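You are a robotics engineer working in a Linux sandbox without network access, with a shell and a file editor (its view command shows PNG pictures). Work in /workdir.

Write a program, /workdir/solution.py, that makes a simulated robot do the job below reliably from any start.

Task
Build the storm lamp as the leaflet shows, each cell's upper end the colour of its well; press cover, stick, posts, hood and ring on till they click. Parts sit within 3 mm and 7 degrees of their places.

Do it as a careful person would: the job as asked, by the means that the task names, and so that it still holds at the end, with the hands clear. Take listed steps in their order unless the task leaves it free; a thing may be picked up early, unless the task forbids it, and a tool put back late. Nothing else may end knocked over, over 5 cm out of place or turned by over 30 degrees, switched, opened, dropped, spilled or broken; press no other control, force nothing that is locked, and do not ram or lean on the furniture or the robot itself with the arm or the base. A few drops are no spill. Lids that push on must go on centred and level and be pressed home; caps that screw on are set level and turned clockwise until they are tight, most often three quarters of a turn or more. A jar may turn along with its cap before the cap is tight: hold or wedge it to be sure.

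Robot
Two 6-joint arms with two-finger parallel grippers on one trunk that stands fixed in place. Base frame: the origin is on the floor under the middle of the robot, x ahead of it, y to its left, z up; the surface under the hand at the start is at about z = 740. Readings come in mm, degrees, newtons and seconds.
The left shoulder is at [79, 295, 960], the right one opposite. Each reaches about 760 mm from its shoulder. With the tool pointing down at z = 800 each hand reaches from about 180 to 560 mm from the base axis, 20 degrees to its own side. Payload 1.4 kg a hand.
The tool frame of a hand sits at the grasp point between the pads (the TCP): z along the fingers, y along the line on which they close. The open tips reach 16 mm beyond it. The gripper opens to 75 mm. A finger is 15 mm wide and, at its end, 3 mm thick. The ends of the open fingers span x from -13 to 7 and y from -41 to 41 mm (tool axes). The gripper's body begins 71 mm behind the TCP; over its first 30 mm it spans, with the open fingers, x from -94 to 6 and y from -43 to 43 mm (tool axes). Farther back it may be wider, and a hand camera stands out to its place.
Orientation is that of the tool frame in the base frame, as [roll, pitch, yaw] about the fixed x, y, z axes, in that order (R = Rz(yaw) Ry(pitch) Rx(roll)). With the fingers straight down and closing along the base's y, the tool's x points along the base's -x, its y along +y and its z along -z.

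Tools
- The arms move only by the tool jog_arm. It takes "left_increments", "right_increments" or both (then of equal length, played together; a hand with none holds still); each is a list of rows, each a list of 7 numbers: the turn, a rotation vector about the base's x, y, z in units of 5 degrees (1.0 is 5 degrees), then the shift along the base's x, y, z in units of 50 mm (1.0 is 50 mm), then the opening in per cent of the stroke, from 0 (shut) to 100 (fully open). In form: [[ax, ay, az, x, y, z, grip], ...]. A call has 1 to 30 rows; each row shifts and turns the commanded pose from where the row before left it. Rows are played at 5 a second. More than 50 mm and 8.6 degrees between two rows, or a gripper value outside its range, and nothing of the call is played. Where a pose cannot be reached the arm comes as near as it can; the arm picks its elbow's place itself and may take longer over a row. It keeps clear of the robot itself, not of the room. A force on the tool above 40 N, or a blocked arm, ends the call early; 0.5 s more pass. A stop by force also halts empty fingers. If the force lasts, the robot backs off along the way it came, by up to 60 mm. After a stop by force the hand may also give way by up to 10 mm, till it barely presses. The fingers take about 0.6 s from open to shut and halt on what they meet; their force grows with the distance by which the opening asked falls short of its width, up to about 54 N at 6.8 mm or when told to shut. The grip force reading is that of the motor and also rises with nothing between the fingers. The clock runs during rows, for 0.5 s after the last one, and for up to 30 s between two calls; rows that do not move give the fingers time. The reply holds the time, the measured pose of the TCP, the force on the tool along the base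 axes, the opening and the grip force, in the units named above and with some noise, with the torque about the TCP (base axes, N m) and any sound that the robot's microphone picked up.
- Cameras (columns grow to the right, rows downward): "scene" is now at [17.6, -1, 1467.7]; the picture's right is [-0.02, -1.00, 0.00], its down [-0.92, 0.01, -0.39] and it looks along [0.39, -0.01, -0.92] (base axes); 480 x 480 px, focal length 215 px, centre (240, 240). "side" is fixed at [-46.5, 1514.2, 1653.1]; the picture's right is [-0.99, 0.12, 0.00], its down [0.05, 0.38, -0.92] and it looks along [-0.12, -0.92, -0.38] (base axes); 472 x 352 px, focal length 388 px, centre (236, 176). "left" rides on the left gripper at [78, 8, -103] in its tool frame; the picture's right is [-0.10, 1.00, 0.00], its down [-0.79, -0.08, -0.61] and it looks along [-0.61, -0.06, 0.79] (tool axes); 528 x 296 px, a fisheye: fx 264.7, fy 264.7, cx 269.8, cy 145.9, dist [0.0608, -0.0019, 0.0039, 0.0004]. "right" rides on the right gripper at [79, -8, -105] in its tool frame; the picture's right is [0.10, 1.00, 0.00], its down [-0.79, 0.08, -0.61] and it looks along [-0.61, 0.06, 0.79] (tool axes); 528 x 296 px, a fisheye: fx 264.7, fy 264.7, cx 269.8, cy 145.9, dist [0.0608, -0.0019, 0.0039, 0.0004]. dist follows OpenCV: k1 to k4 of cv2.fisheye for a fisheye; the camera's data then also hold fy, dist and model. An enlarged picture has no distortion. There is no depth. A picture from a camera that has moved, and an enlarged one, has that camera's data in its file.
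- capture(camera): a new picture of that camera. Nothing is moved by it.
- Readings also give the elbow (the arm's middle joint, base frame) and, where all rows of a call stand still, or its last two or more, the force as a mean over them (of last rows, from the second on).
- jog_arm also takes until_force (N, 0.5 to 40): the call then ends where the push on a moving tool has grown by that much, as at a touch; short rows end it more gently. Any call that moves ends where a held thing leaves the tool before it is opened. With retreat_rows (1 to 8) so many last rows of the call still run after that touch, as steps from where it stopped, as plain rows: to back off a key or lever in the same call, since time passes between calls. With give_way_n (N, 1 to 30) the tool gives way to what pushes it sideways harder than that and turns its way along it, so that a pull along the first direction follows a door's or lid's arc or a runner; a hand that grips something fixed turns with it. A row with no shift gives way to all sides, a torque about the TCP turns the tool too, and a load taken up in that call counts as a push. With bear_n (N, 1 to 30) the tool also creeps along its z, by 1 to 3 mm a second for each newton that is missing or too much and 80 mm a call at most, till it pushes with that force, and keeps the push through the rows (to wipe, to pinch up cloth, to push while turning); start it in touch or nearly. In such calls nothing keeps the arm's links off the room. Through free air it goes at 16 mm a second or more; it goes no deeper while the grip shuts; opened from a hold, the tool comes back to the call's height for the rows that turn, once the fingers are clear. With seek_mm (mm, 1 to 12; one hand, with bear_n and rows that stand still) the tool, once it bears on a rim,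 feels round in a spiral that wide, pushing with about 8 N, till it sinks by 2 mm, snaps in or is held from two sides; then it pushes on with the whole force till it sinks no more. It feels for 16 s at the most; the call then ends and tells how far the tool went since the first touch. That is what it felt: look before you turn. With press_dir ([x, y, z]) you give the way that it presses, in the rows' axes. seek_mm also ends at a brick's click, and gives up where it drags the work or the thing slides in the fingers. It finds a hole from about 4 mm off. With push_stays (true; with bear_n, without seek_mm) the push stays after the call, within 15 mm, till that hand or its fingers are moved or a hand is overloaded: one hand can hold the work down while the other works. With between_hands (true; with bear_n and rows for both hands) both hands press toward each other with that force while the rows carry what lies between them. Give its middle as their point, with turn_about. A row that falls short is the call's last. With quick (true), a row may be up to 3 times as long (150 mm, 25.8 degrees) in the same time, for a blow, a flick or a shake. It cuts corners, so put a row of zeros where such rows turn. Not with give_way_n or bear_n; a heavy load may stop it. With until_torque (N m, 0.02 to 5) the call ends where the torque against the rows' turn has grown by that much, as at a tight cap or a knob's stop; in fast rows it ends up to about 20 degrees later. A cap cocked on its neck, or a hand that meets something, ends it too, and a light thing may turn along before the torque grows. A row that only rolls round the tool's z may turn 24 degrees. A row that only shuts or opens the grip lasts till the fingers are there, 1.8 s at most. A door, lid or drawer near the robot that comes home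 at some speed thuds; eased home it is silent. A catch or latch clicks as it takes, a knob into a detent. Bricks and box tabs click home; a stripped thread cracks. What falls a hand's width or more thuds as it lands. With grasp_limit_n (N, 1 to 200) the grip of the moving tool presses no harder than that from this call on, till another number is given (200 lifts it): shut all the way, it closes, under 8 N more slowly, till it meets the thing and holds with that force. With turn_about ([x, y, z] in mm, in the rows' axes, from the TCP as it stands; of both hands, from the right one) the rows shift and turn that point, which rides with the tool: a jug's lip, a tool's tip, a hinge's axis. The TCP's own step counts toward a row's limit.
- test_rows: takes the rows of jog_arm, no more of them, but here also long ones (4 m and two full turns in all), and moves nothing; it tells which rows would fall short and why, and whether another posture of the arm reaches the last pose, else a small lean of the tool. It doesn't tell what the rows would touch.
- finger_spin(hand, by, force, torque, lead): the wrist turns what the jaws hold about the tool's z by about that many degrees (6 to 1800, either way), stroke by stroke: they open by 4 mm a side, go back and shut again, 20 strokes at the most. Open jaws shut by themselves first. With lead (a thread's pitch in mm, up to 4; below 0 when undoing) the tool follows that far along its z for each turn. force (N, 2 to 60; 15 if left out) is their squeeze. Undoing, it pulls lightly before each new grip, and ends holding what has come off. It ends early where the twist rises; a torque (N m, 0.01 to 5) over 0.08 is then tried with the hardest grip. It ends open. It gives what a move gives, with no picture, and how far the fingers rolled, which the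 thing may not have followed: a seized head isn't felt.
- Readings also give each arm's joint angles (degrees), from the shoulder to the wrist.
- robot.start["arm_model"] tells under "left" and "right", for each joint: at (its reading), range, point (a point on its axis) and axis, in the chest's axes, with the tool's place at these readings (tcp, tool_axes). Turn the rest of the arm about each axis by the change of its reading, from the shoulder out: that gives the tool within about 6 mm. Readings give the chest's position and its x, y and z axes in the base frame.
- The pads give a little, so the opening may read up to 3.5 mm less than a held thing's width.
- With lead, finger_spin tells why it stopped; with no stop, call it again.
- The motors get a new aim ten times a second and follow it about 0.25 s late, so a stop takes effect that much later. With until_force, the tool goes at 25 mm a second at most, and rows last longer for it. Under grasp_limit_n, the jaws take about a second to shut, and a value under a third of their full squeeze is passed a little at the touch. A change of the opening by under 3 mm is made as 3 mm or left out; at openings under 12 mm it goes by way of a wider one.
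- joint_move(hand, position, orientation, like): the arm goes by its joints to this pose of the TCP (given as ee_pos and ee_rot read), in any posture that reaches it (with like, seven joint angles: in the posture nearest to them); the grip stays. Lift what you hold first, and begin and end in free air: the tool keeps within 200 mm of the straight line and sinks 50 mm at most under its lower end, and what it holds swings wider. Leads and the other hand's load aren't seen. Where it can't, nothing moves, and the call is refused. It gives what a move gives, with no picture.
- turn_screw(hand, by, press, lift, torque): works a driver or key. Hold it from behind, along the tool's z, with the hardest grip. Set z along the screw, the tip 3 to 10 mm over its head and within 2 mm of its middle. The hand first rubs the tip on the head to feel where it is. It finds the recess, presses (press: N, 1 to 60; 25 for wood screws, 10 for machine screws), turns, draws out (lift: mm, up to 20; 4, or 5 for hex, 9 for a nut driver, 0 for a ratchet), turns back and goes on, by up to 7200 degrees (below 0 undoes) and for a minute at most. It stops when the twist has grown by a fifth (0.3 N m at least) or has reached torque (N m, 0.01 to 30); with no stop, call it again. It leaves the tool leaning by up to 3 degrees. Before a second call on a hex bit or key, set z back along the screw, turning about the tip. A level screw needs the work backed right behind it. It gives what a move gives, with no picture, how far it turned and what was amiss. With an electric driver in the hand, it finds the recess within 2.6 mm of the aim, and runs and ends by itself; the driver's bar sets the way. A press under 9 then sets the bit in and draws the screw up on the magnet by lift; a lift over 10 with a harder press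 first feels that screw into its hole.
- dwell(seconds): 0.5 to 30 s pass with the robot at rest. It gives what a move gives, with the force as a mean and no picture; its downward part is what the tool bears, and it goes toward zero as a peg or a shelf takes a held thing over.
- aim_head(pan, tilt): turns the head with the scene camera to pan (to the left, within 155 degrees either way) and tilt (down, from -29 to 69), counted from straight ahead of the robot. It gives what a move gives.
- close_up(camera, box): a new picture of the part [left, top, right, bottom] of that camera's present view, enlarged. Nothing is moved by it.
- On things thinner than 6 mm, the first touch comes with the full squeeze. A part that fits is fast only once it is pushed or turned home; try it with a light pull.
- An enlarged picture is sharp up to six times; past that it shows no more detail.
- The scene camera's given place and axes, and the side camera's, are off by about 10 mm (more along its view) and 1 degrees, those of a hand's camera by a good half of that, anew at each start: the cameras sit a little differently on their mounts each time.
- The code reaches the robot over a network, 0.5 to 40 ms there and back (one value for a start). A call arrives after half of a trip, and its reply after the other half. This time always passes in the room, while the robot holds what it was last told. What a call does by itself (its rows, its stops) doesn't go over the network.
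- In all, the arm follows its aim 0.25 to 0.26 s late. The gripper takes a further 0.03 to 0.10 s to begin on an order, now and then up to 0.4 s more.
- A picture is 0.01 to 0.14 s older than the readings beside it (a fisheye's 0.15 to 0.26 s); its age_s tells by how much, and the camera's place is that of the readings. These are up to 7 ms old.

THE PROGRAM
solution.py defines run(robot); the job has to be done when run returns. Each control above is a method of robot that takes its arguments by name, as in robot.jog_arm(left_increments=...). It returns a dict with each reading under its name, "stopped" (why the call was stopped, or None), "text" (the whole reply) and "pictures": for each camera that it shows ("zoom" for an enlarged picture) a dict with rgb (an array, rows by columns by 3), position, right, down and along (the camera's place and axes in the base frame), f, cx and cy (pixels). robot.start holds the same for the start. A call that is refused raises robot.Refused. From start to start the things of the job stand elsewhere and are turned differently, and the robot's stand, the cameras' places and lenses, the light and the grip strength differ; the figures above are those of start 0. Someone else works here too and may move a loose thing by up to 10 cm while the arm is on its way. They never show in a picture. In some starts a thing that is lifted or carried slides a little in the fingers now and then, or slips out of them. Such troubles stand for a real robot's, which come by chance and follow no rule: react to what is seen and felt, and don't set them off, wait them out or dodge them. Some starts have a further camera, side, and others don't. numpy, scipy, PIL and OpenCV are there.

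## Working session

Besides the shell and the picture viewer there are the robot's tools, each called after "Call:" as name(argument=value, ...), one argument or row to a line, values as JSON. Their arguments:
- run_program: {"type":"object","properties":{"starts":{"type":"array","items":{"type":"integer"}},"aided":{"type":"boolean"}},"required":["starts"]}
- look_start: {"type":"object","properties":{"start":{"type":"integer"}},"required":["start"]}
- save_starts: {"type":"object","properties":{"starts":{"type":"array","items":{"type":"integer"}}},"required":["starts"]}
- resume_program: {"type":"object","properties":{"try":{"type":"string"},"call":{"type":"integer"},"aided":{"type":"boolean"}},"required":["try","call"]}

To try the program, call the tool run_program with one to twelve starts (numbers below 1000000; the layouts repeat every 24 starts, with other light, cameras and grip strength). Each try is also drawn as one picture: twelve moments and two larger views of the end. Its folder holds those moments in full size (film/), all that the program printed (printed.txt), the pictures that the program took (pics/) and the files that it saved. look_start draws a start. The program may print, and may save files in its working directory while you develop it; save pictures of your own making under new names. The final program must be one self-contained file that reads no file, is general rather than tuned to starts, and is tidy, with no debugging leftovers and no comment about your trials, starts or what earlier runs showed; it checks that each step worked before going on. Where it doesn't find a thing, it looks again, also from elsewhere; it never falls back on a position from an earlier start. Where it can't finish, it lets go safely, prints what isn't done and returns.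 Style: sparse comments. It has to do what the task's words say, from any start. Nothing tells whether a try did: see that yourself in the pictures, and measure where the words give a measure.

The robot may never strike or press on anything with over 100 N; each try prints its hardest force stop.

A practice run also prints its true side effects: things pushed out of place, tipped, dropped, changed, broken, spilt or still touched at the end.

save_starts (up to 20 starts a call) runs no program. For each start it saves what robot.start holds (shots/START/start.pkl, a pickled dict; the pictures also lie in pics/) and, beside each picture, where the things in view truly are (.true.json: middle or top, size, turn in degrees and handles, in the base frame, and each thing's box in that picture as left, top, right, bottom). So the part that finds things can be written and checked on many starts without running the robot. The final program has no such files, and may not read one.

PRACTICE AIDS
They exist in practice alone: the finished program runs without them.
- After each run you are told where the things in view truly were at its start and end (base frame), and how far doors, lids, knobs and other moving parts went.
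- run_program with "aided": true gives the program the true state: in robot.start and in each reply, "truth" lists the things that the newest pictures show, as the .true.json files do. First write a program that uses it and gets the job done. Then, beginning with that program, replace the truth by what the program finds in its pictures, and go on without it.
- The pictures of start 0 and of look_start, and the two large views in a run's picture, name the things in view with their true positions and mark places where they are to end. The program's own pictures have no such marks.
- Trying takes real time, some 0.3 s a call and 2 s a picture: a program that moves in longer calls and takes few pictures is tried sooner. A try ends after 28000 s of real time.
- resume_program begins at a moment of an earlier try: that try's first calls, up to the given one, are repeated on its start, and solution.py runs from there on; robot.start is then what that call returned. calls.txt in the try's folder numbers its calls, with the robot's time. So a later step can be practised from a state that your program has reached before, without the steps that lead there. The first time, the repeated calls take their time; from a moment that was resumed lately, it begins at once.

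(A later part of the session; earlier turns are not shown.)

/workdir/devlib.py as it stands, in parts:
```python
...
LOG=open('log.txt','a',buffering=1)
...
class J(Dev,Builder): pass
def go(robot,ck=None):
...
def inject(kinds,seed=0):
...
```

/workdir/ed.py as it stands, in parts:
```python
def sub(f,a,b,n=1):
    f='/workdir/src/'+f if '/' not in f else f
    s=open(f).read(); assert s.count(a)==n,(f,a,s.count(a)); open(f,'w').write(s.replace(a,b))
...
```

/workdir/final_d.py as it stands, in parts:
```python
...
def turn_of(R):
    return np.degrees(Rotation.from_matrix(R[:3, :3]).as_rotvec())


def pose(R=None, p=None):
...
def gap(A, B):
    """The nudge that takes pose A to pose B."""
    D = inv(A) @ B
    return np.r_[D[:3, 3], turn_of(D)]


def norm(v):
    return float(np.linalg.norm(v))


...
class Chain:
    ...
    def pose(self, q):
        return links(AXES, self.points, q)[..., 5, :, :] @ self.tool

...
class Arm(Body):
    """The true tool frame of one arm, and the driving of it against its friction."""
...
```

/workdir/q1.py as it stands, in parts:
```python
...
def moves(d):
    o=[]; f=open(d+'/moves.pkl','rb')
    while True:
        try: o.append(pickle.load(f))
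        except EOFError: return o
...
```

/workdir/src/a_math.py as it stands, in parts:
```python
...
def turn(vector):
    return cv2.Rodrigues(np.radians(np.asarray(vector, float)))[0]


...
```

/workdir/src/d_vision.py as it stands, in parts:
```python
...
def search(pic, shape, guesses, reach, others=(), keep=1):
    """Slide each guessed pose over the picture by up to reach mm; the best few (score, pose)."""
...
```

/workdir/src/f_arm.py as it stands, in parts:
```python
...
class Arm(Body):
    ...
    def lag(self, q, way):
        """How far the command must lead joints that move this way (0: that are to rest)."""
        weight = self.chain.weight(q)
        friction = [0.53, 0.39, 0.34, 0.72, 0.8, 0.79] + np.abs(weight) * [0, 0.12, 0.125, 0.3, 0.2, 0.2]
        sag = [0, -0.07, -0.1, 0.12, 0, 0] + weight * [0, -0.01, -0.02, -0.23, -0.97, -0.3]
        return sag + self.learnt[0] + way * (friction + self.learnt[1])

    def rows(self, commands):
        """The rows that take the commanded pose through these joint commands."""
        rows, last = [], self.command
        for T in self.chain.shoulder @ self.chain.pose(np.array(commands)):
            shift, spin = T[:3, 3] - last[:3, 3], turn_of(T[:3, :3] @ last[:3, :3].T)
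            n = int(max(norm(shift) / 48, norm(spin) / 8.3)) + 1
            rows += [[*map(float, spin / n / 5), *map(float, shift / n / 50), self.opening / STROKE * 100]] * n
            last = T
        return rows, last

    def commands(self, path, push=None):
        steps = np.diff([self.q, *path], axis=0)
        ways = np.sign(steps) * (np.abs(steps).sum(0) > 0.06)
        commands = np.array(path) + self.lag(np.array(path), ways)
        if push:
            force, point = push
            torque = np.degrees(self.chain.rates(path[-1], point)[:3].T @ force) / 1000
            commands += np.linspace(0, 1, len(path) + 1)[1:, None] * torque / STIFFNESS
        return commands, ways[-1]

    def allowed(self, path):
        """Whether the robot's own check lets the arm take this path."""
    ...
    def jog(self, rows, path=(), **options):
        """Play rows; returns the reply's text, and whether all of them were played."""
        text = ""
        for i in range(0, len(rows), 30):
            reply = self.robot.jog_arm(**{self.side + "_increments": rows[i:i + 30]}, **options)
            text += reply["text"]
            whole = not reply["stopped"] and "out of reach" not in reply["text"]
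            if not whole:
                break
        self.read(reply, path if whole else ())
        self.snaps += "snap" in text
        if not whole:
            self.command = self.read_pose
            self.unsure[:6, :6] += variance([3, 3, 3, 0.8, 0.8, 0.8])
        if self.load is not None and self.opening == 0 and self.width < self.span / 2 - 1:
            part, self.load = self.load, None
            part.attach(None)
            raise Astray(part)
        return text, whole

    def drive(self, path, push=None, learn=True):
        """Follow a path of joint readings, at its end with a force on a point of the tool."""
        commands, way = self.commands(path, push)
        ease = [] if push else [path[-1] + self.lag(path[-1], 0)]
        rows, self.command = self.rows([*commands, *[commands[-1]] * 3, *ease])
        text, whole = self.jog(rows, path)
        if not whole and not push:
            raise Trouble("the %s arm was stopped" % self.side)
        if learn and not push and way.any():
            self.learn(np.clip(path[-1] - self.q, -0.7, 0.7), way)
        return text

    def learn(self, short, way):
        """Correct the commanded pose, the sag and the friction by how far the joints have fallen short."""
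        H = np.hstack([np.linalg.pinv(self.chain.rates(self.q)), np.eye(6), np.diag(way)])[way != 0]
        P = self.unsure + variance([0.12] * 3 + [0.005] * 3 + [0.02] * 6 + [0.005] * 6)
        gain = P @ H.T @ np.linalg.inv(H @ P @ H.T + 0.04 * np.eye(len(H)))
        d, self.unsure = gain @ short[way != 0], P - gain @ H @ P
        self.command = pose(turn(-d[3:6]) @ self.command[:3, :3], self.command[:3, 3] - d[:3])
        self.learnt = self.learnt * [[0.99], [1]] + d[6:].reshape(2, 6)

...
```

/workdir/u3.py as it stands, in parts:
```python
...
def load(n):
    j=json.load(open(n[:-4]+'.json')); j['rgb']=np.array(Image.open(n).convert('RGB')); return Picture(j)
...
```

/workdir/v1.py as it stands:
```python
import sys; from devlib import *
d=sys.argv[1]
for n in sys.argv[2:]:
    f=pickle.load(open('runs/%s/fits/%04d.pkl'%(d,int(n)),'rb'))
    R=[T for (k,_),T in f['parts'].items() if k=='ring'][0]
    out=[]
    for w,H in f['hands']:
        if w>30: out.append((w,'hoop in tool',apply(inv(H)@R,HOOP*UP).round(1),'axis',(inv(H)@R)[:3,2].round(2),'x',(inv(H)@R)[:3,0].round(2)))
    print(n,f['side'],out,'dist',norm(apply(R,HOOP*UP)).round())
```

```bash
cd /workdir && sed -i 's/norm(apply(R,HOOP\*UP)).round()/round(norm(apply(R,HOOP*UP)))/' v1.py && python v1.py 053_start13 832 838 844 845 887 893 899 900 926 927 982 983 1010 1011
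```

```text
832 left [(66, 'hoop in tool', array([-29.5, -27.4,  73.2]), 'axis', array([-0.17,  0.14, -0.98]), 'x', array([-0.01, -0.99, -0.14]))] dist 136
838 left [(66, 'hoop in tool', array([-32.8, -25.8,  48.3]), 'axis', array([-0.17,  0.16, -0.97]), 'x', array([-0.02, -0.99, -0.16]))] dist 137
844 left [(66, 'hoop in tool', array([-38. , -18.4,  18.4]), 'axis', array([-0.16,  0.16, -0.97]), 'x', array([-0.02, -0.99, -0.16]))] dist 136
845 right [(66, 'hoop in tool', array([-37.1, -18.8,  18.9]), 'axis', array([-0.16,  0.17, -0.97]), 'x', array([-0.02, -0.99, -0.17]))] dist 167
887 left [(66, 'hoop in tool', array([-16. , -12.4,  68.3]), 'axis', array([-0.33, -0.09, -0.94]), 'x', array([ 0.03, -1.  ,  0.09]))] dist 111
893 left [(66, 'hoop in tool', array([-27.5, -12.6,  42.3]), 'axis', array([-0.33, -0.08, -0.94]), 'x', array([ 0.02, -1.  ,  0.08]))] dist 111
899 left [(66, 'hoop in tool', array([-34. ,  -9.7,  14.1]), 'axis', array([-0.33, -0.09, -0.94]), 'x', array([ 0.02, -1.  ,  0.09]))] dist 111
900 right [(66, 'hoop in tool', array([-33.2, -10.2,  14.4]), 'axis', array([-0.33, -0.09, -0.94]), 'x', array([ 0.02, -1.  ,  0.09]))] dist 161
926 left [(66, 'hoop in tool', array([-30.5,   3.6,   9.1]), 'axis', array([-0.33, -0.08, -0.94]), 'x', array([ 0.  , -1.  ,  0.08]))] dist 111
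927 right [(66, 'hoop in tool', array([-30.4,   3.1,   9.3]), 'axis', array([-0.33, -0.08, -0.94]), 'x', array([ 0.01, -1.  ,  0.08]))] dist 156
982 left [(66, 'hoop in tool', array([-21.7,  13. ,   2.3]), 'axis', array([-0.15, -0.06, -0.99]), 'x', array([-0.  , -1.  ,  0.06]))] dist 111
983 right [(66, 'hoop in tool', array([-20.7,  13. ,   2.2]), 'axis', array([-0.15, -0.06, -0.99]), 'x', array([-0.  , -1.  ,  0.07]))] dist 146
1010 left [(66, 'hoop in tool', array([-20.1,  -4.5,  10.9]), 'axis', array([-0.34, -0.05, -0.94]), 'x', array([ 0.01, -1.  ,  0.06]))] dist 111
1011 right [(66, 'hoop in tool', array([-20.6,  -4.7,  11.2]), 'axis', array([-0.33, -0.05, -0.94]), 'x', array([ 0.01, -1.  ,  0.06]))] dist 151
```

```bash
cd /workdir && cat > solution.py <<'E'
import sys; sys.path.insert(0,'/workdir')
from devlib import *
def run(robot):
    drive=Arm.drive
    def d(s,path,push=None,learn=True):
        t=drive(s,path,push,learn)
        print('     ',s.robot.n,s.side[0],'MOVE',len(path),'short',(path[-1]-s.q).round(1),'cmd-read',gap(s.read_pose,s.command).round(1),'learnt',s.learnt.round(1).tolist(),file=LOG)
        if s.robot.n>856: raise SystemExit
        return t
    Arm.drive=d
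    try: go(robot,'053_start13/ck_s11_769.pkl')
    except SystemExit: pass
E
grep -n "STOP\|TEXT" runs/053_start13/log.txt | cut -c1-330
```

```text
723:    701 TEXT heard: thud
796:762 STOP right hand out of reach, approached as far as the arm can: row 3 (row 3: the arm would meet the other arm; sho | heard: snap
```

Call:
resume_program(
  try="053_start13",
  call=769,
  aided=true,
)

```text
start 13: the program ran to its end; ended at 1418 s after 90 calls; force stops 0; side effects: none; picture: runs/054_start13/film.png
truly, at the start (base frame, mm): lamp base middle [402.0, -92.0, 757.0], turned -70.0 degrees; lamp cell middle [523.0, 184.0, 765.0], turned -13.0 degrees; lamp cell middle [391.0, 203.0, 765.0], turned 43.0 degrees; lamp cell middle [315.0, 20.0, 770.0], turned 90.0 degrees; lamp cell middle [380.0, 20.0, 770.0], turned 90.0 degrees; reflector middle [451.0, -365.0, 753.0], turned 131.0 degrees; clear globe middle [470.0, -464.0, 784.0], turned 63.0 degrees; cell cover middle [343.0, -234.0, 770.0], turned -135.0 degrees; light stick middle [515.0, 100.0, 781.0], turned -90.0 degrees; guard post middle [450.0, 100.0, 798.0], turned -90.0 degrees; guard post middle [450.0, 20.0, 798.0], turned -90.0 degrees; lamp hood middle [474.0, -218.0, 756.0], turned -4.0 degrees; carrying ring middle [527.0, -107.0, 748.0], turned 27.0 degrees; cross divider middle [310.0, 385.0, 782.0], turned -90.0 degrees; cross divider middle [362.0, 385.0, 782.0], turned -90.0 degrees; cross divider middle [414.0, 385.0, 782.0], turned -90.0 degrees
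truly, at the end (base frame, mm): lamp base middle [396.0, -92.0, 757.0], turned -70.0 degrees; lamp cell middle [373.0, -81.0, 771.0], turned -66.0 degrees; lamp cell middle [421.0, -103.0, 771.0], turned -27.0 degrees; lamp cell middle [409.0, -68.0, 771.0], turned 66.0 degrees; lamp cell middle [387.0, -115.0, 771.0], turned 66.0 degrees; reflector middle [398.0, -92.0, 819.0], turned 167.0 degrees; clear globe middle [398.0, -91.0, 851.0], turned 92.0 degrees; cell cover middle [397.0, -92.0, 796.0], turned -69.0 degrees; light stick middle [397.0, -92.0, 850.0], turned -113.0 degrees; guard post middle [383.0, -55.0, 856.0], turned -129.0 degrees; guard post middle [411.0, -129.0, 856.0], turned -9.0 degrees; lamp hood middle [397.0, -92.0, 912.0], turned -69.0 degrees; carrying ring middle [395.0, 194.0, 748.0], turned 144.0 degrees; lamp parts board middle [415.0, 60.0, 749.0], turned -90.0 degrees; cross divider middle [362.0, 385.0, 782.0], turned -90.0 degrees; cross divider middle [414.0, 385.0, 782.0], turned -90.0 degrees
```

```bash
cd /workdir && cp final_c.py solution.py; grep " r MOVE\|STOP\|plan\|width" runs/054_start13/log.txt | cut -c1-250; sed -n 785,800p runs/053_start13/log.txt | cut -c1-200
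```

```text
769 plan ring 7.67 left 30.95
      771 r MOVE 23 short [ -2.    5.7 -15.7  10.4   9.    0.3] cmd-read [-32.1  10.2 -34.7  -7.6  -0.7   1.4] learnt [[-0.1, -0.2, 0.1, -0.2, 0.0, -0.0], [0.0, 0.0, 0.1, -0.0, -0.0, -0.1]]
787 width 18.30
789 plan pass 8.56 right 17.96 [ 414.4  -88.9 1037.3]
      794 r MOVE 19 short [  0.6   6.8 -14.8  12.6   6.9   2.2] cmd-read [-45.1 -10.5  12.8  -7.3  -0.6   1.5] learnt [[0.0, -0.1, 0.1, -0.1, 0.0, -0.1], [0.0, 0.0, 0.0, -0.0, -0.0, -0.1]]
      797 r MOVE 2 short [  0.5   5.8 -13.8  10.    6.1   0.4] cmd-read [-48.5 -12.7  13.2  -6.5  -1.3   0.9] learnt [[0.1, -0.0, 0.0, -0.1, 0.0, -0.2], [0.1, 0.1, 0.1, -0.0, -0.0, -0.1]]
      798 r MOVE 2 short [  0.8   5.4 -13.7  11.    5.4   0.4] cmd-read [-45.5 -12.7  13.8  -6.3  -0.9   1.8] learnt [[0.1, -0.0, -0.0, -0.0, 0.0, -0.3], [0.1, 0.1, 0.1, -0.0, -0.0, -0.1]]
      799 r MOVE 2 short [  0.7   4.8 -13.1  10.9   5.   -0. ] cmd-read [-44.1 -12.2  12.3  -5.8  -0.7   2. ] learnt [[0.2, 0.1, -0.0, -0.0, 0.1, -0.3], [0.1, 0.1, 0.1, 0.0, -0.0, -0.1]]
      800 r MOVE 15 short [  0.3   3.7 -13.6  12.6   5.6   0.2] cmd-read [-46.3 -10.1  12.4  -6.2  -0.6   1.9] learnt [[0.2, 0.1, -0.0, 0.0, 0.1, -0.3], [0.1, 0.1, 0.1, 0.0, -0.0, -0.1]]
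      803 r MOVE 2 short [  0.    3.7 -13.3  11.    6.5   0. ] cmd-read [-48.1 -10.6  12.8  -6.7  -1.4   1.2] learnt [[0.2, 0.1, -0.1, 0.1, 0.1, -0.4], [0.1, 0.1, 0.1, 0.0, -0.0, -0.1]]
      804 r MOVE 2 short [  0.1   3.5 -13.   11.5   5.8  -0.1] cmd-read [-44.4 -10.7  12.9  -6.2  -0.8   1.9] learnt [[0.2, 0.2, -0.1, 0.1, 0.1, -0.4], [0.1, 0.1, 0.1, 0.0, -0.0, -0.1]]
      805 r MOVE 2 short [  0.    3.6 -12.3  10.4   6.    0.1] cmd-read [-42.1  -9.8  12.4  -6.3  -1.    1.6] learnt [[0.2, 0.2, -0.1, 0.2, 0.1, -0.4], [0.1, 0.1, 0.1, 0.0, -0.0, -0.1]]
      806 r MOVE 16 short [ -0.3   1.7 -12.3  11.6   5.8  -0.4] cmd-read [-47.   -9.   11.3  -5.6  -1.1   1.3] learnt [[0.1, 0.2, -0.1, 0.2, 0.1, -0.5], [0.1, 0.1, 0.1, 0.0, -0.0, -0.1]]
      809 r MOVE 2 short [ -0.1   1.6 -11.9  11.1   5.8  -0. ] cmd-read [-45.3  -8.6  12.5  -5.9  -1.2   0.9] learnt [[0.1, 0.2, -0.1, 0.2, 0.2, -0.5], [0.1, 0.1, 0.1, 0.0, -0.0, -0.1]]
      810 r MOVE 2 short [  0.2   1.  -12.3  11.5   5.4   0. ] cmd-read [-50.6  -8.2  12.8  -5.8  -1.5   0.4] learnt [[0.1, 0.2, -0.1, 0.3, 0.2, -0.5], [0.1, 0.1, 0.1, 0.1, -0.0, -0.1]]
      811 r MOVE 2 short [ -0.1   1.3 -12.1  11.9   5.2  -0. ] cmd-read [-45.6  -9.4  11.6  -5.4  -0.9   1.3] learnt [[0.1, 0.2, -0.1, 0.3, 0.2, -0.5], [0.1, 0.1, 0.1, 0.1, 0.0, -0.1]]
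812 width 0.00
      814 r MOVE 17 short [  1.4   5.  -12.7  10.2   4.1   1. ] cmd-read [-43.7  -8.6  12.5  -6.   -0.7   1.4] learnt [[0.2, 0.3, -0.2, 0.3, 0.2, -0.4], [0.0, 0.1, 0.1, 0.1, -0.0, -0.1]]
814 plan pass 9.84 right 17.96 [ 352.9  116.1 1042.7]
      820 r MOVE 10 short [ -0.7   3.5 -17.2  22.3   4.1   6.5] cmd-read [-33.7 -30.4   2.6  -5.3  -0.4   1.6] learnt [[-0.0, 0.3, -0.0, 0.3, 0.3, -0.4], [0.0, 0.1, 0.1, 0.1, 0.0, -0.1]]
      823 r MOVE 2 short [ -0.6   1.  -15.7  19.1   4.3   4. ] cmd-read [-42.7 -34.3   3.3  -4.3  -1.3   0.5] learnt [[-0.2, 0.3, 0.0, 0.3, 0.3, -0.5], [0.0, 0.1, 0.1, 0.1, 0.0, -0.1]]
      824 r MOVE 2 short [ -0.2   1.  -15.   19.4   4.5   3.1] cmd-read [-35.8 -29.3   6.9  -5.   -0.9   2.4] learnt [[-0.3, 0.3, 0.0, 0.3, 0.4, -0.4], [0.1, 0.1, 0.1, 0.1, 0.0, -0.1]]
      825 r MOVE 2 short [  0.    1.3 -14.2  18.4   4.1   3.1] cmd-read [-33.  -25.4   7.4  -5.1  -0.7   2.3] learnt [[-0.3, 0.3, 0.0, 0.3, 0.5, -0.4], [0.1, 0.1, 0.1, 0.1, 0.0, -0.1]]
      826 r MOVE 15 short [ -0.3   2.3 -15.4  19.6   4.1   4.1] cmd-read [-33.2 -26.5   2.5  -5.2  -0.7   2.1] learnt [[-0.4, 0.4, 0.1, 0.3, 0.5, -0.3], [0.0, 0.1, 0.1, 0.1, 0.0, -0.1]]
      829 r MOVE 2 short [  0.    0.9 -14.6  17.4   3.6   2.6] cmd-read [-38.  -30.4   5.   -4.2  -1.    1.2] learnt [[-0.4, 0.4, 0.1, 0.3, 0.5, -0.3], [0.0, 0.1, 0.1, 0.1, 0.0, -0.1]]
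      830 r MOVE 2 short [ -0.4   0.6 -14.   18.1   4.6   2.3] cmd-read [-34.9 -27.1   4.   -4.9  -1.    2.4] learnt [[-0.5, 0.4, 0.1, 0.4, 0.6, -0.3], [0.1, 0.1, 0.1, 0.1, 0.0, -0.1]]
      831 r MOVE 2 short [ -0.3   0.1 -13.5  18.1   4.5   1.9] cmd-read [-34.2 -25.3   4.9  -5.   -0.8   2.7] learnt [[-0.5, 0.4, 0.1, 0.4, 0.6, -0.3], [0.1, 0.1, 0.1, 0.1, 0.0, -0.1]]
      832 r MOVE 16 short [ -0.2   1.5 -14.1  18.    4.2   2.9] cmd-read [-31.4 -23.8   2.2  -5.1  -0.7   2.3] learnt [[-0.6, 0.4, 0.1, 0.4, 0.6, -0.2], [0.0, 0.1, 0.1, 0.1, 0.0, -0.1]]
      835 r MOVE 2 short [ -0.3  -0.1 -13.3  16.    4.1   1.3] cmd-read [-39.  -29.6   1.6  -3.9  -1.5   1.5] learnt [[-0.6, 0.4, 0.1, 0.4, 0.7, -0.2], [0.1, 0.1, 0.0, 0.1, 0.0, -0.1]]
      836 r MOVE 2 short [ -0.4  -0.  -13.1  17.7   4.4   1.9] cmd-read [-32.  -25.9   2.7  -4.8  -0.7   2.6] learnt [[-0.7, 0.3, 0.1, 0.4, 0.7, -0.2], [0.1, 0.1, 0.0, 0.1, 0.0, -0.1]]
      837 r MOVE 2 short [ -0.    0.  -12.4  16.1   4.2   1.2] cmd-read [-32.4 -24.3   5.4  -4.7  -1.    2.5] learnt [[-0.7, 0.3, 0.1, 0.5, 0.8, -0.2], [0.1, 0.1, 0.0, 0.1, 0.1, -0.1]]
838 width 0.00
      840 r MOVE 17 short [  0.4   3.1 -15.1  19.8   3.    4.9] cmd-read [-28.8 -23.3   3.   -5.1  -0.4   2.6] learnt [[-0.6, 0.4, 0.1, 0.4, 0.7, -0.2], [0.1, 0.0, 0.0, 0.1, 0.0, -0.1]]
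      843 r MOVE 21 short [ -1.1   2.1 -10.8   7.3   5.   -1.1] cmd-read [-18.5   5.2 -31.1  -4.9  -0.8   2.6] learnt [[-0.6, 0.6, 0.0, 0.5, 0.9, -0.2], [0.1, 0.1, 0.1, 0.1, 0.0, -0.0]]
857 plan ring 4.30 left 20.00
    757 r post score 0.40 n 87 sur 0 [ 0.  -0.  -0.1 -0.1 -0.1 -0. ]
    757 r hood score 0.47 n 540 sur 0 [ 0.   0.   0.   0.  -0.   0.1]
    758 l cover score 0.38 n 336 sur 1 [-0.4 -0.  -0.1 -0.   0.1 -0. ]
    758 l post score 0.31 n 38 sur 2 [-0.   0.3 -0.8 -0.1  0.  -0. ]
    758 l post score 0.38 n 90 sur 0 [ 0.1  0.1 -0.1  0.   0.  -0. ]
    758 l globe score 0.41 n 132 sur 2 [-1.1 -0.5  0.8 -0.1 -0.  -0. ]
    758 l hood score 0.45 n 242 sur 0 [-0.1 -0.3 -0.   0.  -0.  -0. ]
758   off [ 0.3 -0.2  1.8 -0.2  0.2  0.1] [-0.8 -0.7 -1. ]
759 press 6 [-0.3  0.9  1.1  0.   0.2  0.1] [2.5 1.6 5.6] 
760 press 12 [-0.1  1.   0.4 -0.   0.1  0.1] [0.4 0.2 9.4] 
761 press 18 [-0.2  0.7 -0.4 -0.1  0.1  0.2] [ 2.9  1.4 18. ] 
762 STOP right hand out of reach, approached as far as the arm can: row 3 (row 3: the arm would meet the other arm; sho | heard: snap
762 press 24 [-0.  -0.4 -2.5  0.1  0.1  0.2] [ 1.5  1.2 20.8] right hand out of reach, approached as far as the arm can: row 3 (row 3: the arm would meet the other arm; sho | heard: snap
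    764 r cover score 0.35 n 236 sur 3 [ 0.3 -1.9 -1.7 -0.5 -0.1  0.2]
    764 r post score 0.42 n 89 sur 1 [ 0.   0.  -0.2 -0.  -0.3 -0. ]
    764 r hood score 0.46 n 536 sur 0 [ 0.1  0.  -0.  -0.  -0.   0. ]
```

```bash
cd /workdir && grep -h "STOP" runs/0[2-5]*/log.txt | sed 's/^[0-9]* //' | sed 's/[0-9]\+/N/g' | sort | uniq -c | sort -rn | head -20 | cut -c1-300; grep -h " TEST " runs/0[2-5]*/log.txt | head -8 | cut -c1-500; grep -rh "out of reach" runs/0[01]*/printed.txt | head -8 | cut -c1-500
```

```text
      9 STOP stopped in row N (right hand): the held thing left the tool; the commanded pose is now the measured one
      8 STOP right hand out of reach, approached as far as the arm can: row N (row N: the arm would meet the robot's body; 
      8 STOP heard: snap | stopped in row N (left hand): the arm was blocked; the commanded pose is now the measured one
      4 STOP stopped in row N (left hand): the arm was blocked; the commanded pose is now the measured one
      4 STOP left hand out of reach, approached as far as the arm can: row N (row N: the arm would meet the robot's body; s
      3 STOP stopped in row N (right hand): the force on the tool passed its limit at N N (the readings are from after the
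      3 STOP stopped in row N (left hand): the held thing left the tool; the commanded pose is now the measured one
      3 STOP right hand out of reach, approached as far as the arm can: row N (row N: the arm would meet the other arm; sho
      3 STOP left hand out of reach, approached as far as the arm can: row N (row N: the arm would meet the robot's body;
      3 STOP left hand out of reach, approached as far as the arm can: row N (row N: the arm would meet the other arm; shor
      3 STOP heard: snap | stopped in row N (right hand): the arm was blocked; the commanded pose is now the measured one
      1 STOPPED AT right [ N.N -N.N  N.N -N.   -N.N -N.N] [ N.N -N.  N.N] from [ N.  -N.N  N.  -N.N -N.N -N.N] to [ N.N  N.N  N.N -N.N  -N.N  N.N]
      1 STOP the right forearm leant on something, up to N N | hardest press of base, trunk or arm so far: N N | stopped in row N (right hand): the arm was blocked (forearm on something outside); the commanded pose is now 
      1 STOP stopped in row N (right hand): the arm was blocked; the commanded pose is now the measured one
      1 STOP stopped in row N (left hand): the arm was blocked (arm near the robot's body); the commanded pose is now the 
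      1 STOP right hand out of reach, approached as far as the arm can: row N (row N: the arm would meet the other arm; sho | heard: snap
      1 STOP right hand out of reach, approached as far as the arm can: row N (row N: the arm would meet the other arm; s
      1 STOP left hand out of reach, approached as far as the arm can: row N (row N: the arm can't take that pose from this
      1 STOP heard: thud | stopped in row N (left hand): the held thing left the tool; the commanded pose is now the measured one
      1 STOP heard: snap | stopped in row N (left hand): the force on the tool passed its limit at N N (the readings are from after the 
    151 TEST left hand would fall short: row 3, 4 (row 3: the arm would meet the robot's body; short by 10.0 mm and 1.0 degrees; no clear posture reaches the last pose from here)
    152 TEST left hand would fall short: row 7, 8 (row 7: the arm would meet the robot's body; short by 11.0 mm and 1.0 degrees; no clear posture reaches the last pose from here)
    153 TEST left hand would fall short: row 10, 11 (row 10: the arm would meet the robot's body; short by 11.0 mm and 0.0 degrees; no clear posture reaches the last pose from here)
    154 TEST left hand would fall short: row 2, 3, 4, 5 (row 2: the arm would meet the robot's body; short by 5.0 mm and 1.0 degrees; no clear posture reaches the last pose from here)
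    157 TEST left hand would fall short: row 3, 4 (row 3: the arm would meet the robot's body; short by 10.0 mm and 1.0 degrees; no clear posture reaches the last pose from here)
    158 TEST left hand would fall short: row 7, 8 (row 7: the arm would meet the robot's body; short by 11.0 mm and 1.0 degrees; no clear posture reaches the last pose from here)
    159 TEST left hand would fall short: row 10, 11 (row 10: the arm would meet the robot's body; short by 11.0 mm and 0.0 degrees; no clear posture reaches the last pose from here)
    160 TEST left hand would fall short: row 15 (row 15: the arm would meet the robot's body; short by 5.0 mm and 1.0 degrees; no clear posture reaches the last pose from here)
left hand out of reach, approached as far as the arm can: row 5 (row 5: joint 4 at its end (1 is at the shoulder); short by 23.0 mm and 0.0 degrees)
right hand out of reach, approached as far as the arm can: row 5 (row 5: joint 4 at its end (1 is at the shoulder); short by 46.0 mm and 0.0 degrees)
left [249.49 400.51 930.  ] err [-12.89 -27.61  -4.2 ] [8.43 0.87 8.24] [-2.9, -2.3, -2.6] None ['left hand out of reach, approached as far as the arm can: row 5 (row 5: joint 6 at its end (1 is at the shoulder); short by 13.0 mm and 4.0 degrees)']
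right [ 249.16 -250.29  930.  ] err [  -9.16 -109.91    2.6 ] [ 0.22 -0.17 64.04] [0.7, -3.3, 3.2] None ["right hand out of reach, approached as far as the arm can: row 12 (row 12: the arm would meet the robot's body; short by 7.0 mm and 4.0 degrees)"]
right [ 249.16 -250.29  860.68] err [  -9.26 -110.01   71.82] [ 0.14  0.02 63.25] [0.3, -2.1, 2.4] None ["right hand out of reach, approached as far as the arm can: row 1 (row 1: the arm would meet the robot's body; short by 24.0 mm and 0.0 degrees)"]
right [ 300. -300.  980.] err [-28.8 -91.7  25.1] [ 17.43 -10.36  33.23] [-3.8, 3.5, -2.8] None ['right hand out of reach, approached as far as the arm can: row 9 (row 9: joint 4 at its end (1 is at the shoulder); short by 6.0 mm and 3.0 degrees)']
right [ 300. -110.  880.] err [ -27.1 -149.8   60.7] [ 1.64  1.83 12.14] [-0.3, -2.0, 1.3] None ['right hand out of reach, approached as far as the arm can: row 13 (row 13: joint 6 at its end (1 is at the shoulder); short by 9.0 mm and 5.0 degrees)']
right [296.64 -91.55 960.6 ] err [ -6.64 -38.55   6.6 ] [-4.12  2.05 -4.95] [0.4, -0.8, 3.3] None ['right hand out of reach, approached as far as the arm can: row 9 (row 9: the arm would meet the other arm; short by 8.0 mm and 2.0 degrees)']
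```

```bash
cd /workdir && cat > solution.py <<'E'
import sys; sys.path.insert(0,'/workdir')
from devlib import *
def run(robot):
    drive=Arm.drive
    jog=robot.jog_arm
    class R:
        def __getattr__(s,k): return getattr(robot,k)
        def jog_arm(s,**kw):
            r=jog(**kw)
            if r['stopped'] or 'out of reach' in r['text']: print('FULL',r['stopped'],list(r),r['text'],np.round([v for k,v in kw.items() if 'incr' in k][0],3),file=LOG); raise SystemExit
            return r
    inject(['hood'],13)
    try: go(R(),'053_start13/ck_s10_682.pkl')
    except SystemExit: pass
E
cat runs/053_start13/solution.py 2>/dev/null | head -20; ls runs/053_start13 | head -30; sed -n 755,770p runs/053_start13/calls.txt
```

```text
import sys; sys.path.insert(0,'/workdir')
from devlib import *
def run(robot):
    seed=int(abs(robot.start['left_ee_pos'][0])*10); rng=np.random.default_rng(seed)
    inject([str(k) for k in rng.choice(['cover','globe','reflector','hood','stick','post','ring'],2,replace=False,p=[.2,.3,.1,.1,.1,.1,.1])],seed)
    go(robot)
calls.txt
ck_s0_105.pkl
ck_s10_682.pkl
ck_s11_769.pkl
ck_s12_1139.pkl
ck_s1_149.pkl
ck_s2_201.pkl
ck_s3_267.pkl
ck_s4_312.pkl
ck_s5_362.pkl
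ck_s6_420.pkl
ck_s7_465.pkl
ck_s8_584.pkl
ck_s9_636.pkl
film
film.png
fits
log.txt
ov
pics
printed.txt
solution.py
755 1210.0 s jog_arm
756 1212.5 s jog_arm
757 1212.5 s close_up
758 1212.8 s close_up
759 1214.8 s jog_arm
760 1216.5 s jog_arm
761 1218.2 s jog_arm
762 1219.4 s jog_arm
763 1221.1 s jog_arm
764 1221.1 s close_up
765 1221.4 s close_up
766 1223.0 s jog_arm
767 1226.3 s jog_arm
768 1226.3 s close_up
769 1226.9 s close_up
770 1232.4 s test_rows
```

```bash
cd /workdir && cat > solution.py <<'E'
import sys,re; sys.path.insert(0,'/workdir')
from devlib import *
def run(robot):
    def P(r,s): return pose(Rotation.from_euler('xyz',r[s+'_ee_rot'],degrees=True).as_matrix(),r[s+'_ee_pos'])
    def test(side,row,n,name):
        r0=robot.jog_arm(**{side+'_increments':[[0]*6+[50]]*2}); A=P(r0,side)
        r=robot.jog_arm(**{side+'_increments':[list(row)+[50]]*n})
        t=[l for l in r['text'].split('\n') if 'reach' in l or 'stopped' in l]
        print(name,r['stopped'],t,'moved',gap(A,P(r,side)).round(1),(P(r,side)-A)[:3,3].round(1))
        m=re.search(r"row (\d+):.*?short by ([\d.]+) mm and ([\d.]+) deg",r['text'])
        if not m: return
        k=int(m[1])
        r=robot.jog_arm(**{side+'_increments':[[-v for v in row]+[50]]*k+[[0]*6+[50]]*2})
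        print('   back by',k,'rows: off',(P(r,side)-A)[:3,3].round(1),turn_of(P(r,side)[:3,:3]@A[:3,:3].T).round(1),[l for l in r['text'].split('\n') if 'reach' in l or 'stopped' in l])
    test('right',(0,0,0,0,.95,0),10,'other arm')
    test('left',(0,0,0,.95,0,0),10,'far')
    test('right',(0,0,0,-.9,0,-.3),10,'body')
    test('left',(0,0,1.6,0,0,0),25,'roll')
E
```

```text
(no output)
```

Call:
run_program(
  starts=[0,13],
  aided=true,
)

```text
start 0: the program ran to its end; ended at 22 s after 12 calls; force stops 0; side effects: none; picture: runs/055_start0/film.png
truly, at the start (base frame, mm): lamp base middle [274.0, 5.0, 757.0], turned 101.0 degrees; lamp cell middle [433.0, -7.0, 765.0], turned -90.0 degrees; lamp cell middle [361.0, 38.0, 765.0], turned 112.0 degrees; lamp cell middle [215.0, 120.0, 770.0], turned 90.0 degrees; lamp cell middle [280.0, 120.0, 770.0], turned 90.0 degrees; reflector middle [318.0, -307.0, 753.0], turned 77.0 degrees; clear globe middle [406.0, -291.0, 784.0], turned -83.0 degrees; cell cover middle [221.0, -185.0, 770.0], turned -137.0 degrees; light stick middle [415.0, 200.0, 781.0], turned -90.0 degrees; guard post middle [350.0, 200.0, 798.0], turned -90.0 degrees; guard post middle [350.0, 120.0, 798.0], turned -90.0 degrees; lamp hood middle [391.0, -139.0, 756.0], turned -43.0 degrees; carrying ring middle [230.0, 290.0, 748.0], turned 51.0 degrees; lamp parts board middle [315.0, 160.0, 749.0], turned -90.0 degrees; cross divider middle [314.0, 485.0, 782.0], turned -90.0 degrees; cross divider middle [262.0, 485.0, 782.0], turned -90.0 degrees
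truly, at the end (base frame, mm): lamp base middle [274.0, 5.0, 757.0], turned 101.0 degrees; lamp cell middle [433.0, -7.0, 765.0], turned -90.0 degrees; lamp cell middle [361.0, 38.0, 765.0], turned 112.0 degrees; lamp cell middle [215.0, 120.0, 770.0], turned 90.0 degrees; lamp cell middle [280.0, 120.0, 770.0], turned 90.0 degrees; reflector middle [318.0, -307.0, 753.0], turned 77.0 degrees; clear globe middle [406.0, -291.0, 784.0], turned -83.0 degrees; cell cover middle [221.0, -185.0, 770.0], turned -137.0 degrees; light stick middle [415.0, 200.0, 781.0], turned -90.0 degrees; guard post middle [350.0, 200.0, 798.0], turned -90.0 degrees; guard post middle [350.0, 120.0, 798.0], turned -90.0 degrees; lamp hood middle [391.0, -139.0, 756.0], turned -43.0 degrees; carrying ring middle [230.0, 290.0, 748.0], turned 51.0 degrees; lamp parts board middle [315.0, 160.0, 749.0], turned -90.0 degrees; cross divider middle [262.0, 485.0, 782.0], turned -90.0 degrees; cross divider middle [314.0, 485.0, 782.0], turned -90.0 degrees
other arm None ['right hand out of reach, approached as far as the arm can: row 3 (row 3: joint 4 at its end (1 is at the shoulder); short by 31.0 mm and 0.0 degrees)'] moved [ -1.5 110.6   0.   -0.8  -0.6  -0.9] [ -0.2 110.6   0. ]
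   back by 3 rows: off [  1.1 -27.6  -3. ] [-0.4  0.4 -0.6] []
far None ['left hand out of reach, approached as far as the arm can: row 3 (row 3: joint 4 at its end (1 is at the shoulder); short by 36.0 mm and 0.0 degrees)'] moved [-103.4   -3.3    1.4    0.1   -0.8   -0.3] [103.4  -3.8  -1.2]
   back by 3 rows: off [-35.8  -1.2  -0.8] [ 0.1  0.3 -0.3] []
body None ["right hand out of reach, approached as far as the arm can: row 7 (row 7: the arm would meet the robot's body; short by 15.0 mm and 0.0 degrees)"] moved [300.9  -2.3  95.4  -0.6  -0.3  -2.8] [-301.7   -4.7  -92.7]
   back by 7 rows: off [12.9 -2.5  4.3] [ 0.6 -0.9  0.1] []
roll None ['left hand out of reach, approached as far as the arm can: row 15 (row 15: joint 6 at its end (1 is at the shoulder); short by 1.0 mm and 8.0 degrees)'] moved [  -4.8    1.6   -1.3    0.4   -0.1 -109.9] [4.8 1.5 1.3]
   back by 15 rows: off [-5.8  4.3 -1.1] [ 0.   0.5 -8. ] []

start 13: the program ran to its end; ended at 24 s after 12 calls; force stops 0; side effects: none; picture: runs/055_start13/film.png
truly, at the start (base frame, mm): lamp base middle [402.0, -92.0, 757.0], turned -70.0 degrees; lamp cell middle [523.0, 184.0, 765.0], turned -13.0 degrees; lamp cell middle [391.0, 203.0, 765.0], turned 43.0 degrees; lamp cell middle [315.0, 20.0, 770.0], turned 90.0 degrees; lamp cell middle [380.0, 20.0, 770.0], turned 90.0 degrees; reflector middle [451.0, -365.0, 753.0], turned 131.0 degrees; clear globe middle [470.0, -464.0, 784.0], turned 63.0 degrees; cell cover middle [343.0, -234.0, 770.0], turned -135.0 degrees; light stick middle [515.0, 100.0, 781.0], turned -90.0 degrees; guard post middle [450.0, 100.0, 798.0], turned -90.0 degrees; guard post middle [450.0, 20.0, 798.0], turned -90.0 degrees; lamp hood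 middle [474.0, -218.0, 756.0], turned -4.0 degrees; carrying ring middle [527.0, -107.0, 748.0], turned 27.0 degrees; cross divider middle [310.0, 385.0, 782.0], turned -90.0 degrees; cross divider middle [362.0, 385.0, 782.0], turned -90.0 degrees; cross divider middle [414.0, 385.0, 782.0], turned -90.0 degrees
truly, at the end (base frame, mm): lamp base middle [402.0, -92.0, 757.0], turned -70.0 degrees; lamp cell middle [523.0, 184.0, 765.0], turned -13.0 degrees; lamp cell middle [391.0, 203.0, 765.0], turned 43.0 degrees; lamp cell middle [315.0, 20.0, 770.0], turned 90.0 degrees; lamp cell middle [380.0, 20.0, 770.0], turned 90.0 degrees; reflector middle [451.0, -365.0, 753.0], turned 131.0 degrees; clear globe middle [470.0, -464.0, 784.0], turned 63.0 degrees; cell cover middle [343.0, -234.0, 770.0], turned -135.0 degrees; light stick middle [515.0, 100.0, 781.0], turned -90.0 degrees; guard post middle [450.0, 100.0, 798.0], turned -90.0 degrees; guard post middle [450.0, 20.0, 798.0], turned -90.0 degrees; lamp hood middle [474.0, -218.0, 756.0], turned -4.0 degrees; carrying ring middle [527.0, -107.0, 748.0], turned 27.0 degrees; cross divider middle [310.0, 385.0, 782.0], turned -90.0 degrees; cross divider middle [362.0, 385.0, 782.0], turned -90.0 degrees; cross divider middle [414.0, 385.0, 782.0], turned -90.0 degrees
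other arm None ['right hand out of reach, approached as far as the arm can: row 6 (row 6: joint 4 at its end (1 is at the shoulder); short by 13.0 mm and 0.0 degrees)'] moved [ -4.4 276.7   0.9  -2.1  -1.1  -1.4] [  3.  276.7   2.5]
   back by 6 rows: off [ -1.  -17.4  -2.5] [-0.1  0.6 -0.8] []
far None ['left hand out of reach, approached as far as the arm can: row 4 (row 4: joint 4 at its end (1 is at the shoulder); short by 37.0 mm and 0.0 degrees)'] moved [-159.4    3.1   -3.4   -0.4   -1.8    0.6] [159.4   5.   -0.7]
   back by 4 rows: off [-36.4   1.4  -0.7] [-0.1  0.2  0.5] []
body None ["right hand out of reach, approached as far as the arm can: row 4 (row 4: the arm would meet the robot's body; short by 41.0 mm and 0.0 degrees)"] moved [140.8   2.3  44.6  -0.2  -0.6  -1.2] [-141.2    3.5  -43.1]
   back by 4 rows: off [34.   6.1 11.4] [ 0.2 -1.6  0.3] []
roll None ['left hand out of reach, approached as far as the arm can: row 21 (row 21: joint 6 at its end (1 is at the shoulder); short by 1.0 mm and 8.0 degrees)'] moved [  -0.4    5.6    1.1    3.7   -0.1 -156.9] [ 0.3  5.6 -1.1]
   back by 21 rows: off [-0.3 -1.3 -1.8] [-1.2 -0.  -8.9] []
```

```bash
cd /workdir && cp final_c.py solution.py && head -20 src/a_math.py && grep -n "\.rows(\|\.command\b\|\.jog(" src/*.py devlib.py | cut -c1-170 && cat ed.py
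```

```text
"""Builds the storm lamp: cells, cover, stick, reflector, globe, posts, hood, ring.

The hand cameras fit the parts' outlines, and one Kalman filter holds the parts' poses together
with the errors of arms and cameras. Each part is lined up with its seat by sight, pressed till
it clicks and looked at again before the next one. Lengths are in mm, angles in degrees.
"""
import contextlib
import functools
import itertools

import cv2
import numpy as np
from scipy.spatial import ConvexHull
from scipy.spatial.transform import Rotation

TABLE = 740.0
UP = np.array([0.0, 0.0, 1.0])


class Trouble(Exception):
src/f_arm.py:101:        self.command, self.opening, self.snaps = self.read_pose, STROKE, 0
src/f_arm.py:156:        rows, last = [], self.command
src/f_arm.py:177:        rows = self.rows(commands[::-1][::len(path) // 24 + 1][::-1])[0]
src/f_arm.py:192:            self.command = self.read_pose
src/f_arm.py:204:        rows, self.command = self.rows([*commands, *[commands[-1]] * 3, *ease])
src/f_arm.py:205:        text, whole = self.jog(rows, path)
src/f_arm.py:218:        self.command = pose(turn(-d[3:6]) @ self.command[:3, :3], self.command[:3, 3] - d[:3])
src/f_arm.py:258:        self.jog([[0] * 6 + [self.opening / STROKE * 100]] * (7 if opening == 0 else 4), grasp_limit_n=force)
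devlib.py:73:        pickle.dump(dict(n=s.robot.n,side=s.side,q0=q0,path=np.array(path),cmd=c,way=way,q=s.q.copy(),learnt=L,push=push,learn=learn,load=s.load and s.load.k
devlib.py:105:            k=int(len(path)*rng.uniform(.1,1)); rows=arm.rows(arm.commands(path)[0][:k+3])[0]; arm.command=arm.rows(arm.commands(path)[0][:k+3])[1]
devlib.py:107:            arm.load=None; arm.opening=min(75,arm.span+14); arm.jog(rows,path[:k+3]); arm.relax(); part.attach(None); n0=j.robot.n
def sub(f,a,b,n=1):
    f='/workdir/src/'+f if '/' not in f else f
    s=open(f).read(); assert s.count(a)==n,(f,a,s.count(a)); open(f,'w').write(s.replace(a,b))
def cut(f,a,b,new):
    f='/workdir/src/'+f
    s=open(f).read(); i=s.index(a); j=s.index(b,i) if b else len(s); open(f,'w').write(s[:i]+new+s[j:])
```

```bash
cd /workdir && ls runs/*/moves.pkl | wc -l; cat > v2.py <<'E'
import glob; from devlib import *
rows=[]
for f in sorted(glob.glob('runs/*/moves.pkl')):
    F=open(f,'rb')
    while True:
        try: m=pickle.load(F)
        except EOFError: break
        if m['push'] or not m['learn']: continue
        s=m['path'][-1]-m['q']; rows.append((np.abs(s[:3]).max(),np.abs(s[3:]).max(),norm(m['force']),f[5:16],m['n'],m['side'],m['load']))
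A=np.array([r[:3] for r in rows]); print(len(A),np.percentile(A,[50,90,99,99.9],axis=0).round(1))
for r in sorted(rows,reverse=True)[:25]: print(np.round(r[:3],1),*r[3:])
E
python v2.py
```

```text
16
4339 [[0.3 0.3 1.6]
 [0.6 0.6 3.5]
 [1.6 1.6 6.9]
 [2.6 3.4 9.3]]
[3.1 6.5 2.2] 031_start10 142 left ring
[2.9 1.8 2.3] 031_start10 395 left red cell
[2.7 1.9 4.7] 031_start10 1170 left None
[2.7 6.  1.2] 031_start10 143 left ring
[2.6 1.6 3.8] 031_start10 375 left red cell
[2.5 1.2 5.3] 031_start10 419 left red cell
[2.5 2.  8. ] 034_start22 852 left None
[2.4 1.4 4.8] 031_start10 1222 right None
[2.4 1.6 8.5] 031_start10 374 left red cell
[ 2.4  2.2 10.5] 034_start22 853 left None
[2.4 1.7 1.1] 031_start10 954 left None
[2.3 1.6 1.1] 031_start9/ 204 left None
[2.3 2.4 9.8] 034_start22 854 left None
[2.3 2.  3.8] 034_start12 608 right None
[2.2 1.8 3.2] 031_start10 415 left red cell
[2.2 2.2 3. ] 031_start10 358 left red cell
[2.  5.6 2.3] 031_start10 144 left ring
[2.  1.  0.7] 031_start10 423 left red cell
[2.  5.6 2.2] 031_start10 145 left ring
[2.  1.  2.6] 031_start10 941 left None
[2.  0.9 6.5] 031_start6/ 448 left None
[1.9 0.7 2.6] 031_start10 661 left None
[1.9 2.1 2.7] 034_start18 737 right None
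[1.8 1.4 1.4] 031_start10 383 left red cell
[1.8 0.6 2.3] 031_start10 1091 right None
```

```bash
cd /workdir && rm -rf src_bak12 && cp -r src src_bak12 && python - <<'E'
from ed import *
sub('a_math.py','import itertools\n','import itertools\nimport re\n')
sub('f_arm.py','''            last = T
        return rows, last
''','''            last = T
        return rows

    def advance(self, rows, text):
        """Take the commanded pose along the rows, up to where one has fallen short."""
        steps = np.array(rows)[:, :6].reshape(-1, 2, 3) * [[5], [50]]
        short = re.search(r"row (\\d+):.* short by ([\\d.]+) mm and ([\\d.]+) degrees", text)
        if short:
            steps = steps[:int(short[1])]
            for step, by in zip(steps[-1], (short[3], short[2])):
                step *= max(0, 1 - float(by) / (norm(step) + 1e-9))
        for spin, shift in steps:
            self.command = pose(turn(spin) @ self.command[:3, :3], self.command[:3, 3] + shift)
''')
sub('f_arm.py','''[::len(path) // 24 + 1][::-1])[0]''','''[::len(path) // 24 + 1][::-1])''')
sub('f_arm.py','''            text += reply["text"]
''','''            self.advance(rows[i:i + 30], reply["text"])
            text += reply["text"]
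''')
sub('f_arm.py','''            self.command = self.read_pose
            self.unsure''','''            self.command = self.read_pose if reply["stopped"] else self.command
            self.unsure''')
sub('f_arm.py','''        rows, self.command = self.rows([*commands, *[commands[-1]] * 3, *ease])
        text, whole = self.jog(rows, path)
''','''        text, whole = self.jog(self.rows([*commands, *[commands[-1]] * 3, *ease]), path)
''')
sub('f_arm.py','''            self.learn(np.clip(path[-1] - self.q, -0.7, 0.7), way)''','''            self.learn(path[-1] - self.q, way)''')
sub('f_arm.py','''fallen short."""
        H =''','''fallen short."""
        if np.abs(short[:3]).max() > 4 and norm(self.force) < 7:
            self.command = self.chain.shoulder @ self.chain.pose(self.q + self.lag(self.q, 0))
            return
        H =''')
sub('f_arm.py','''gain @ short[way != 0], P''','''gain @ short[way != 0].clip(-0.7, 0.7), P''')
sub('/workdir/devlib.py','''rows=arm.rows(arm.commands(path)[0][:k+3])[0]; arm.command=arm.rows(arm.commands(path)[0][:k+3])[1]''','''rows=arm.rows(arm.commands(path)[0][:k+3])''')
E
sed -n 150,240p src/f_arm.py; cat > solution.py <<'E'
import sys; sys.path.insert(0,'/workdir')
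from devlib import *
def run(robot):
    drive=Arm.drive
    def d(s,path,push=None,learn=True):
        t=drive(s,path,push,learn)
        print('     ',s.robot.n,s.side[0],'MOVE',len(path),'short',(path[-1]-s.q).round(1),'cmd-read',gap(s.read_pose,s.command).round(1),s.force,file=LOG)
        return t
    Arm.drive=d
    press=J.press
    def p(j,arm,most):
        # bring the helper's body close to make the press fall short
        return press(j,arm,most)
    go(robot,'053_start13/ck_s11_769.pkl')
E
```

```text
        friction = [0.53, 0.39, 0.34, 0.72, 0.8, 0.79] + np.abs(weight) * [0, 0.12, 0.125, 0.3, 0.2, 0.2]
        sag = [0, -0.07, -0.1, 0.12, 0, 0] + weight * [0, -0.01, -0.02, -0.23, -0.97, -0.3]
        return sag + self.learnt[0] + way * (friction + self.learnt[1])

    def rows(self, commands):
        """The rows that take the commanded pose through these joint commands."""
        rows, last = [], self.command
        for T in self.chain.shoulder @ self.chain.pose(np.array(commands)):
            shift, spin = T[:3, 3] - last[:3, 3], turn_of(T[:3, :3] @ last[:3, :3].T)
            n = int(max(norm(shift) / 48, norm(spin) / 8.3)) + 1
            rows += [[*map(float, spin / n / 5), *map(float, shift / n / 50), self.opening / STROKE * 100]] * n
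            last = T
        return rows

    def advance(self, rows, text):
        """Take the commanded pose along the rows, up to where one has fallen short."""
        steps = np.array(rows)[:, :6].reshape(-1, 2, 3) * [[5], [50]]
        short = re.search(r"row (\d+):.* short by ([\d.]+) mm and ([\d.]+) degrees", text)
        if short:
            steps = steps[:int(short[1])]
            for step, by in zip(steps[-1], (short[3], short[2])):
                step *= max(0, 1 - float(by) / (norm(step) + 1e-9))
        for spin, shift in steps:
            self.command = pose(turn(spin) @ self.command[:3, :3], self.command[:3, 3] + shift)

    def commands(self, path, push=None):
        steps = np.diff([self.q, *path], axis=0)
        ways = np.sign(steps) * (np.abs(steps).sum(0) > 0.06)
        commands = np.array(path) + self.lag(np.array(path), ways)
        if push:
            force, point = push
            torque = np.degrees(self.chain.rates(path[-1], point)[:3].T @ force) / 1000
            commands += np.linspace(0, 1, len(path) + 1)[1:, None] * torque / STIFFNESS
        return commands, ways[-1]

    def allowed(self, path):
        """Whether the robot's own check lets the arm take this path."""
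        commands = self.commands(path)[0]
        rows = self.rows(commands[::-1][::len(path) // 24 + 1][::-1])
        return "every row" in self.robot.test_rows(**{self.side + "_increments": rows[:30]})["text"]

    def jog(self, rows, path=(), **options):
        """Play rows; returns the reply's text, and whether all of them were played."""
        text = ""
        for i in range(0, len(rows), 30):
            reply = self.robot.jog_arm(**{self.side + "_increments": rows[i:i + 30]}, **options)
            self.advance(rows[i:i + 30], reply["text"])
            text += reply["text"]
            whole = not reply["stopped"] and "out of reach" not in reply["text"]
            if not whole:
                break
        self.read(reply, path if whole else ())
        self.snaps += "snap" in text
        if not whole:
            self.command = self.read_pose if reply["stopped"] else self.command
            self.unsure[:6, :6] += variance([3, 3, 3, 0.8, 0.8, 0.8])
        if self.load is not None and self.opening == 0 and self.width < self.span / 2 - 1:
            part, self.load = self.load, None
            part.attach(None)
            raise Astray(part)
        return text, whole

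    def drive(self, path, push=None, learn=True):
        """Follow a path of joint readings, at its end with a force on a point of the tool."""
        commands, way = self.commands(path, push)
        ease = [] if push else [path[-1] + self.lag(path[-1], 0)]
        text, whole = self.jog(self.rows([*commands, *[commands[-1]] * 3, *ease]), path)
        if not whole and not push:
            raise Trouble("the %s arm was stopped" % self.side)
        if learn and not push and way.any():
            self.learn(path[-1] - self.q, way)
        return text

    def learn(self, short, way):
        """Correct the commanded pose, the sag and the friction by how far the joints have fallen short."""
        if np.abs(short[:3]).max() > 4 and norm(self.force) < 7:
            self.command = self.chain.shoulder @ self.chain.pose(self.q + self.lag(self.q, 0))
            return
        H = np.hstack([np.linalg.pinv(self.chain.rates(self.q)), np.eye(6), np.diag(way)])[way != 0]
        P = self.unsure + variance([0.12] * 3 + [0.005] * 3 + [0.02] * 6 + [0.005] * 6)
        gain = P @ H.T @ np.linalg.inv(H @ P @ H.T + 0.04 * np.eye(len(H)))
        d, self.unsure = gain @ short[way != 0].clip(-0.7, 0.7), P - gain @ H @ P
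        self.command = pose(turn(-d[3:6]) @ self.command[:3, :3], self.command[:3, 3] - d[:3])
        self.learnt = self.learnt * [[0.99], [1]] + d[6:].reshape(2, 6)

    def relax(self):
        self.drive([self.q] * 2, learn=False)

    def straight(self, T, pace=6):
        """The path of a straight move of the tool to T, at pace mm a row."""
        here = self.place()
```

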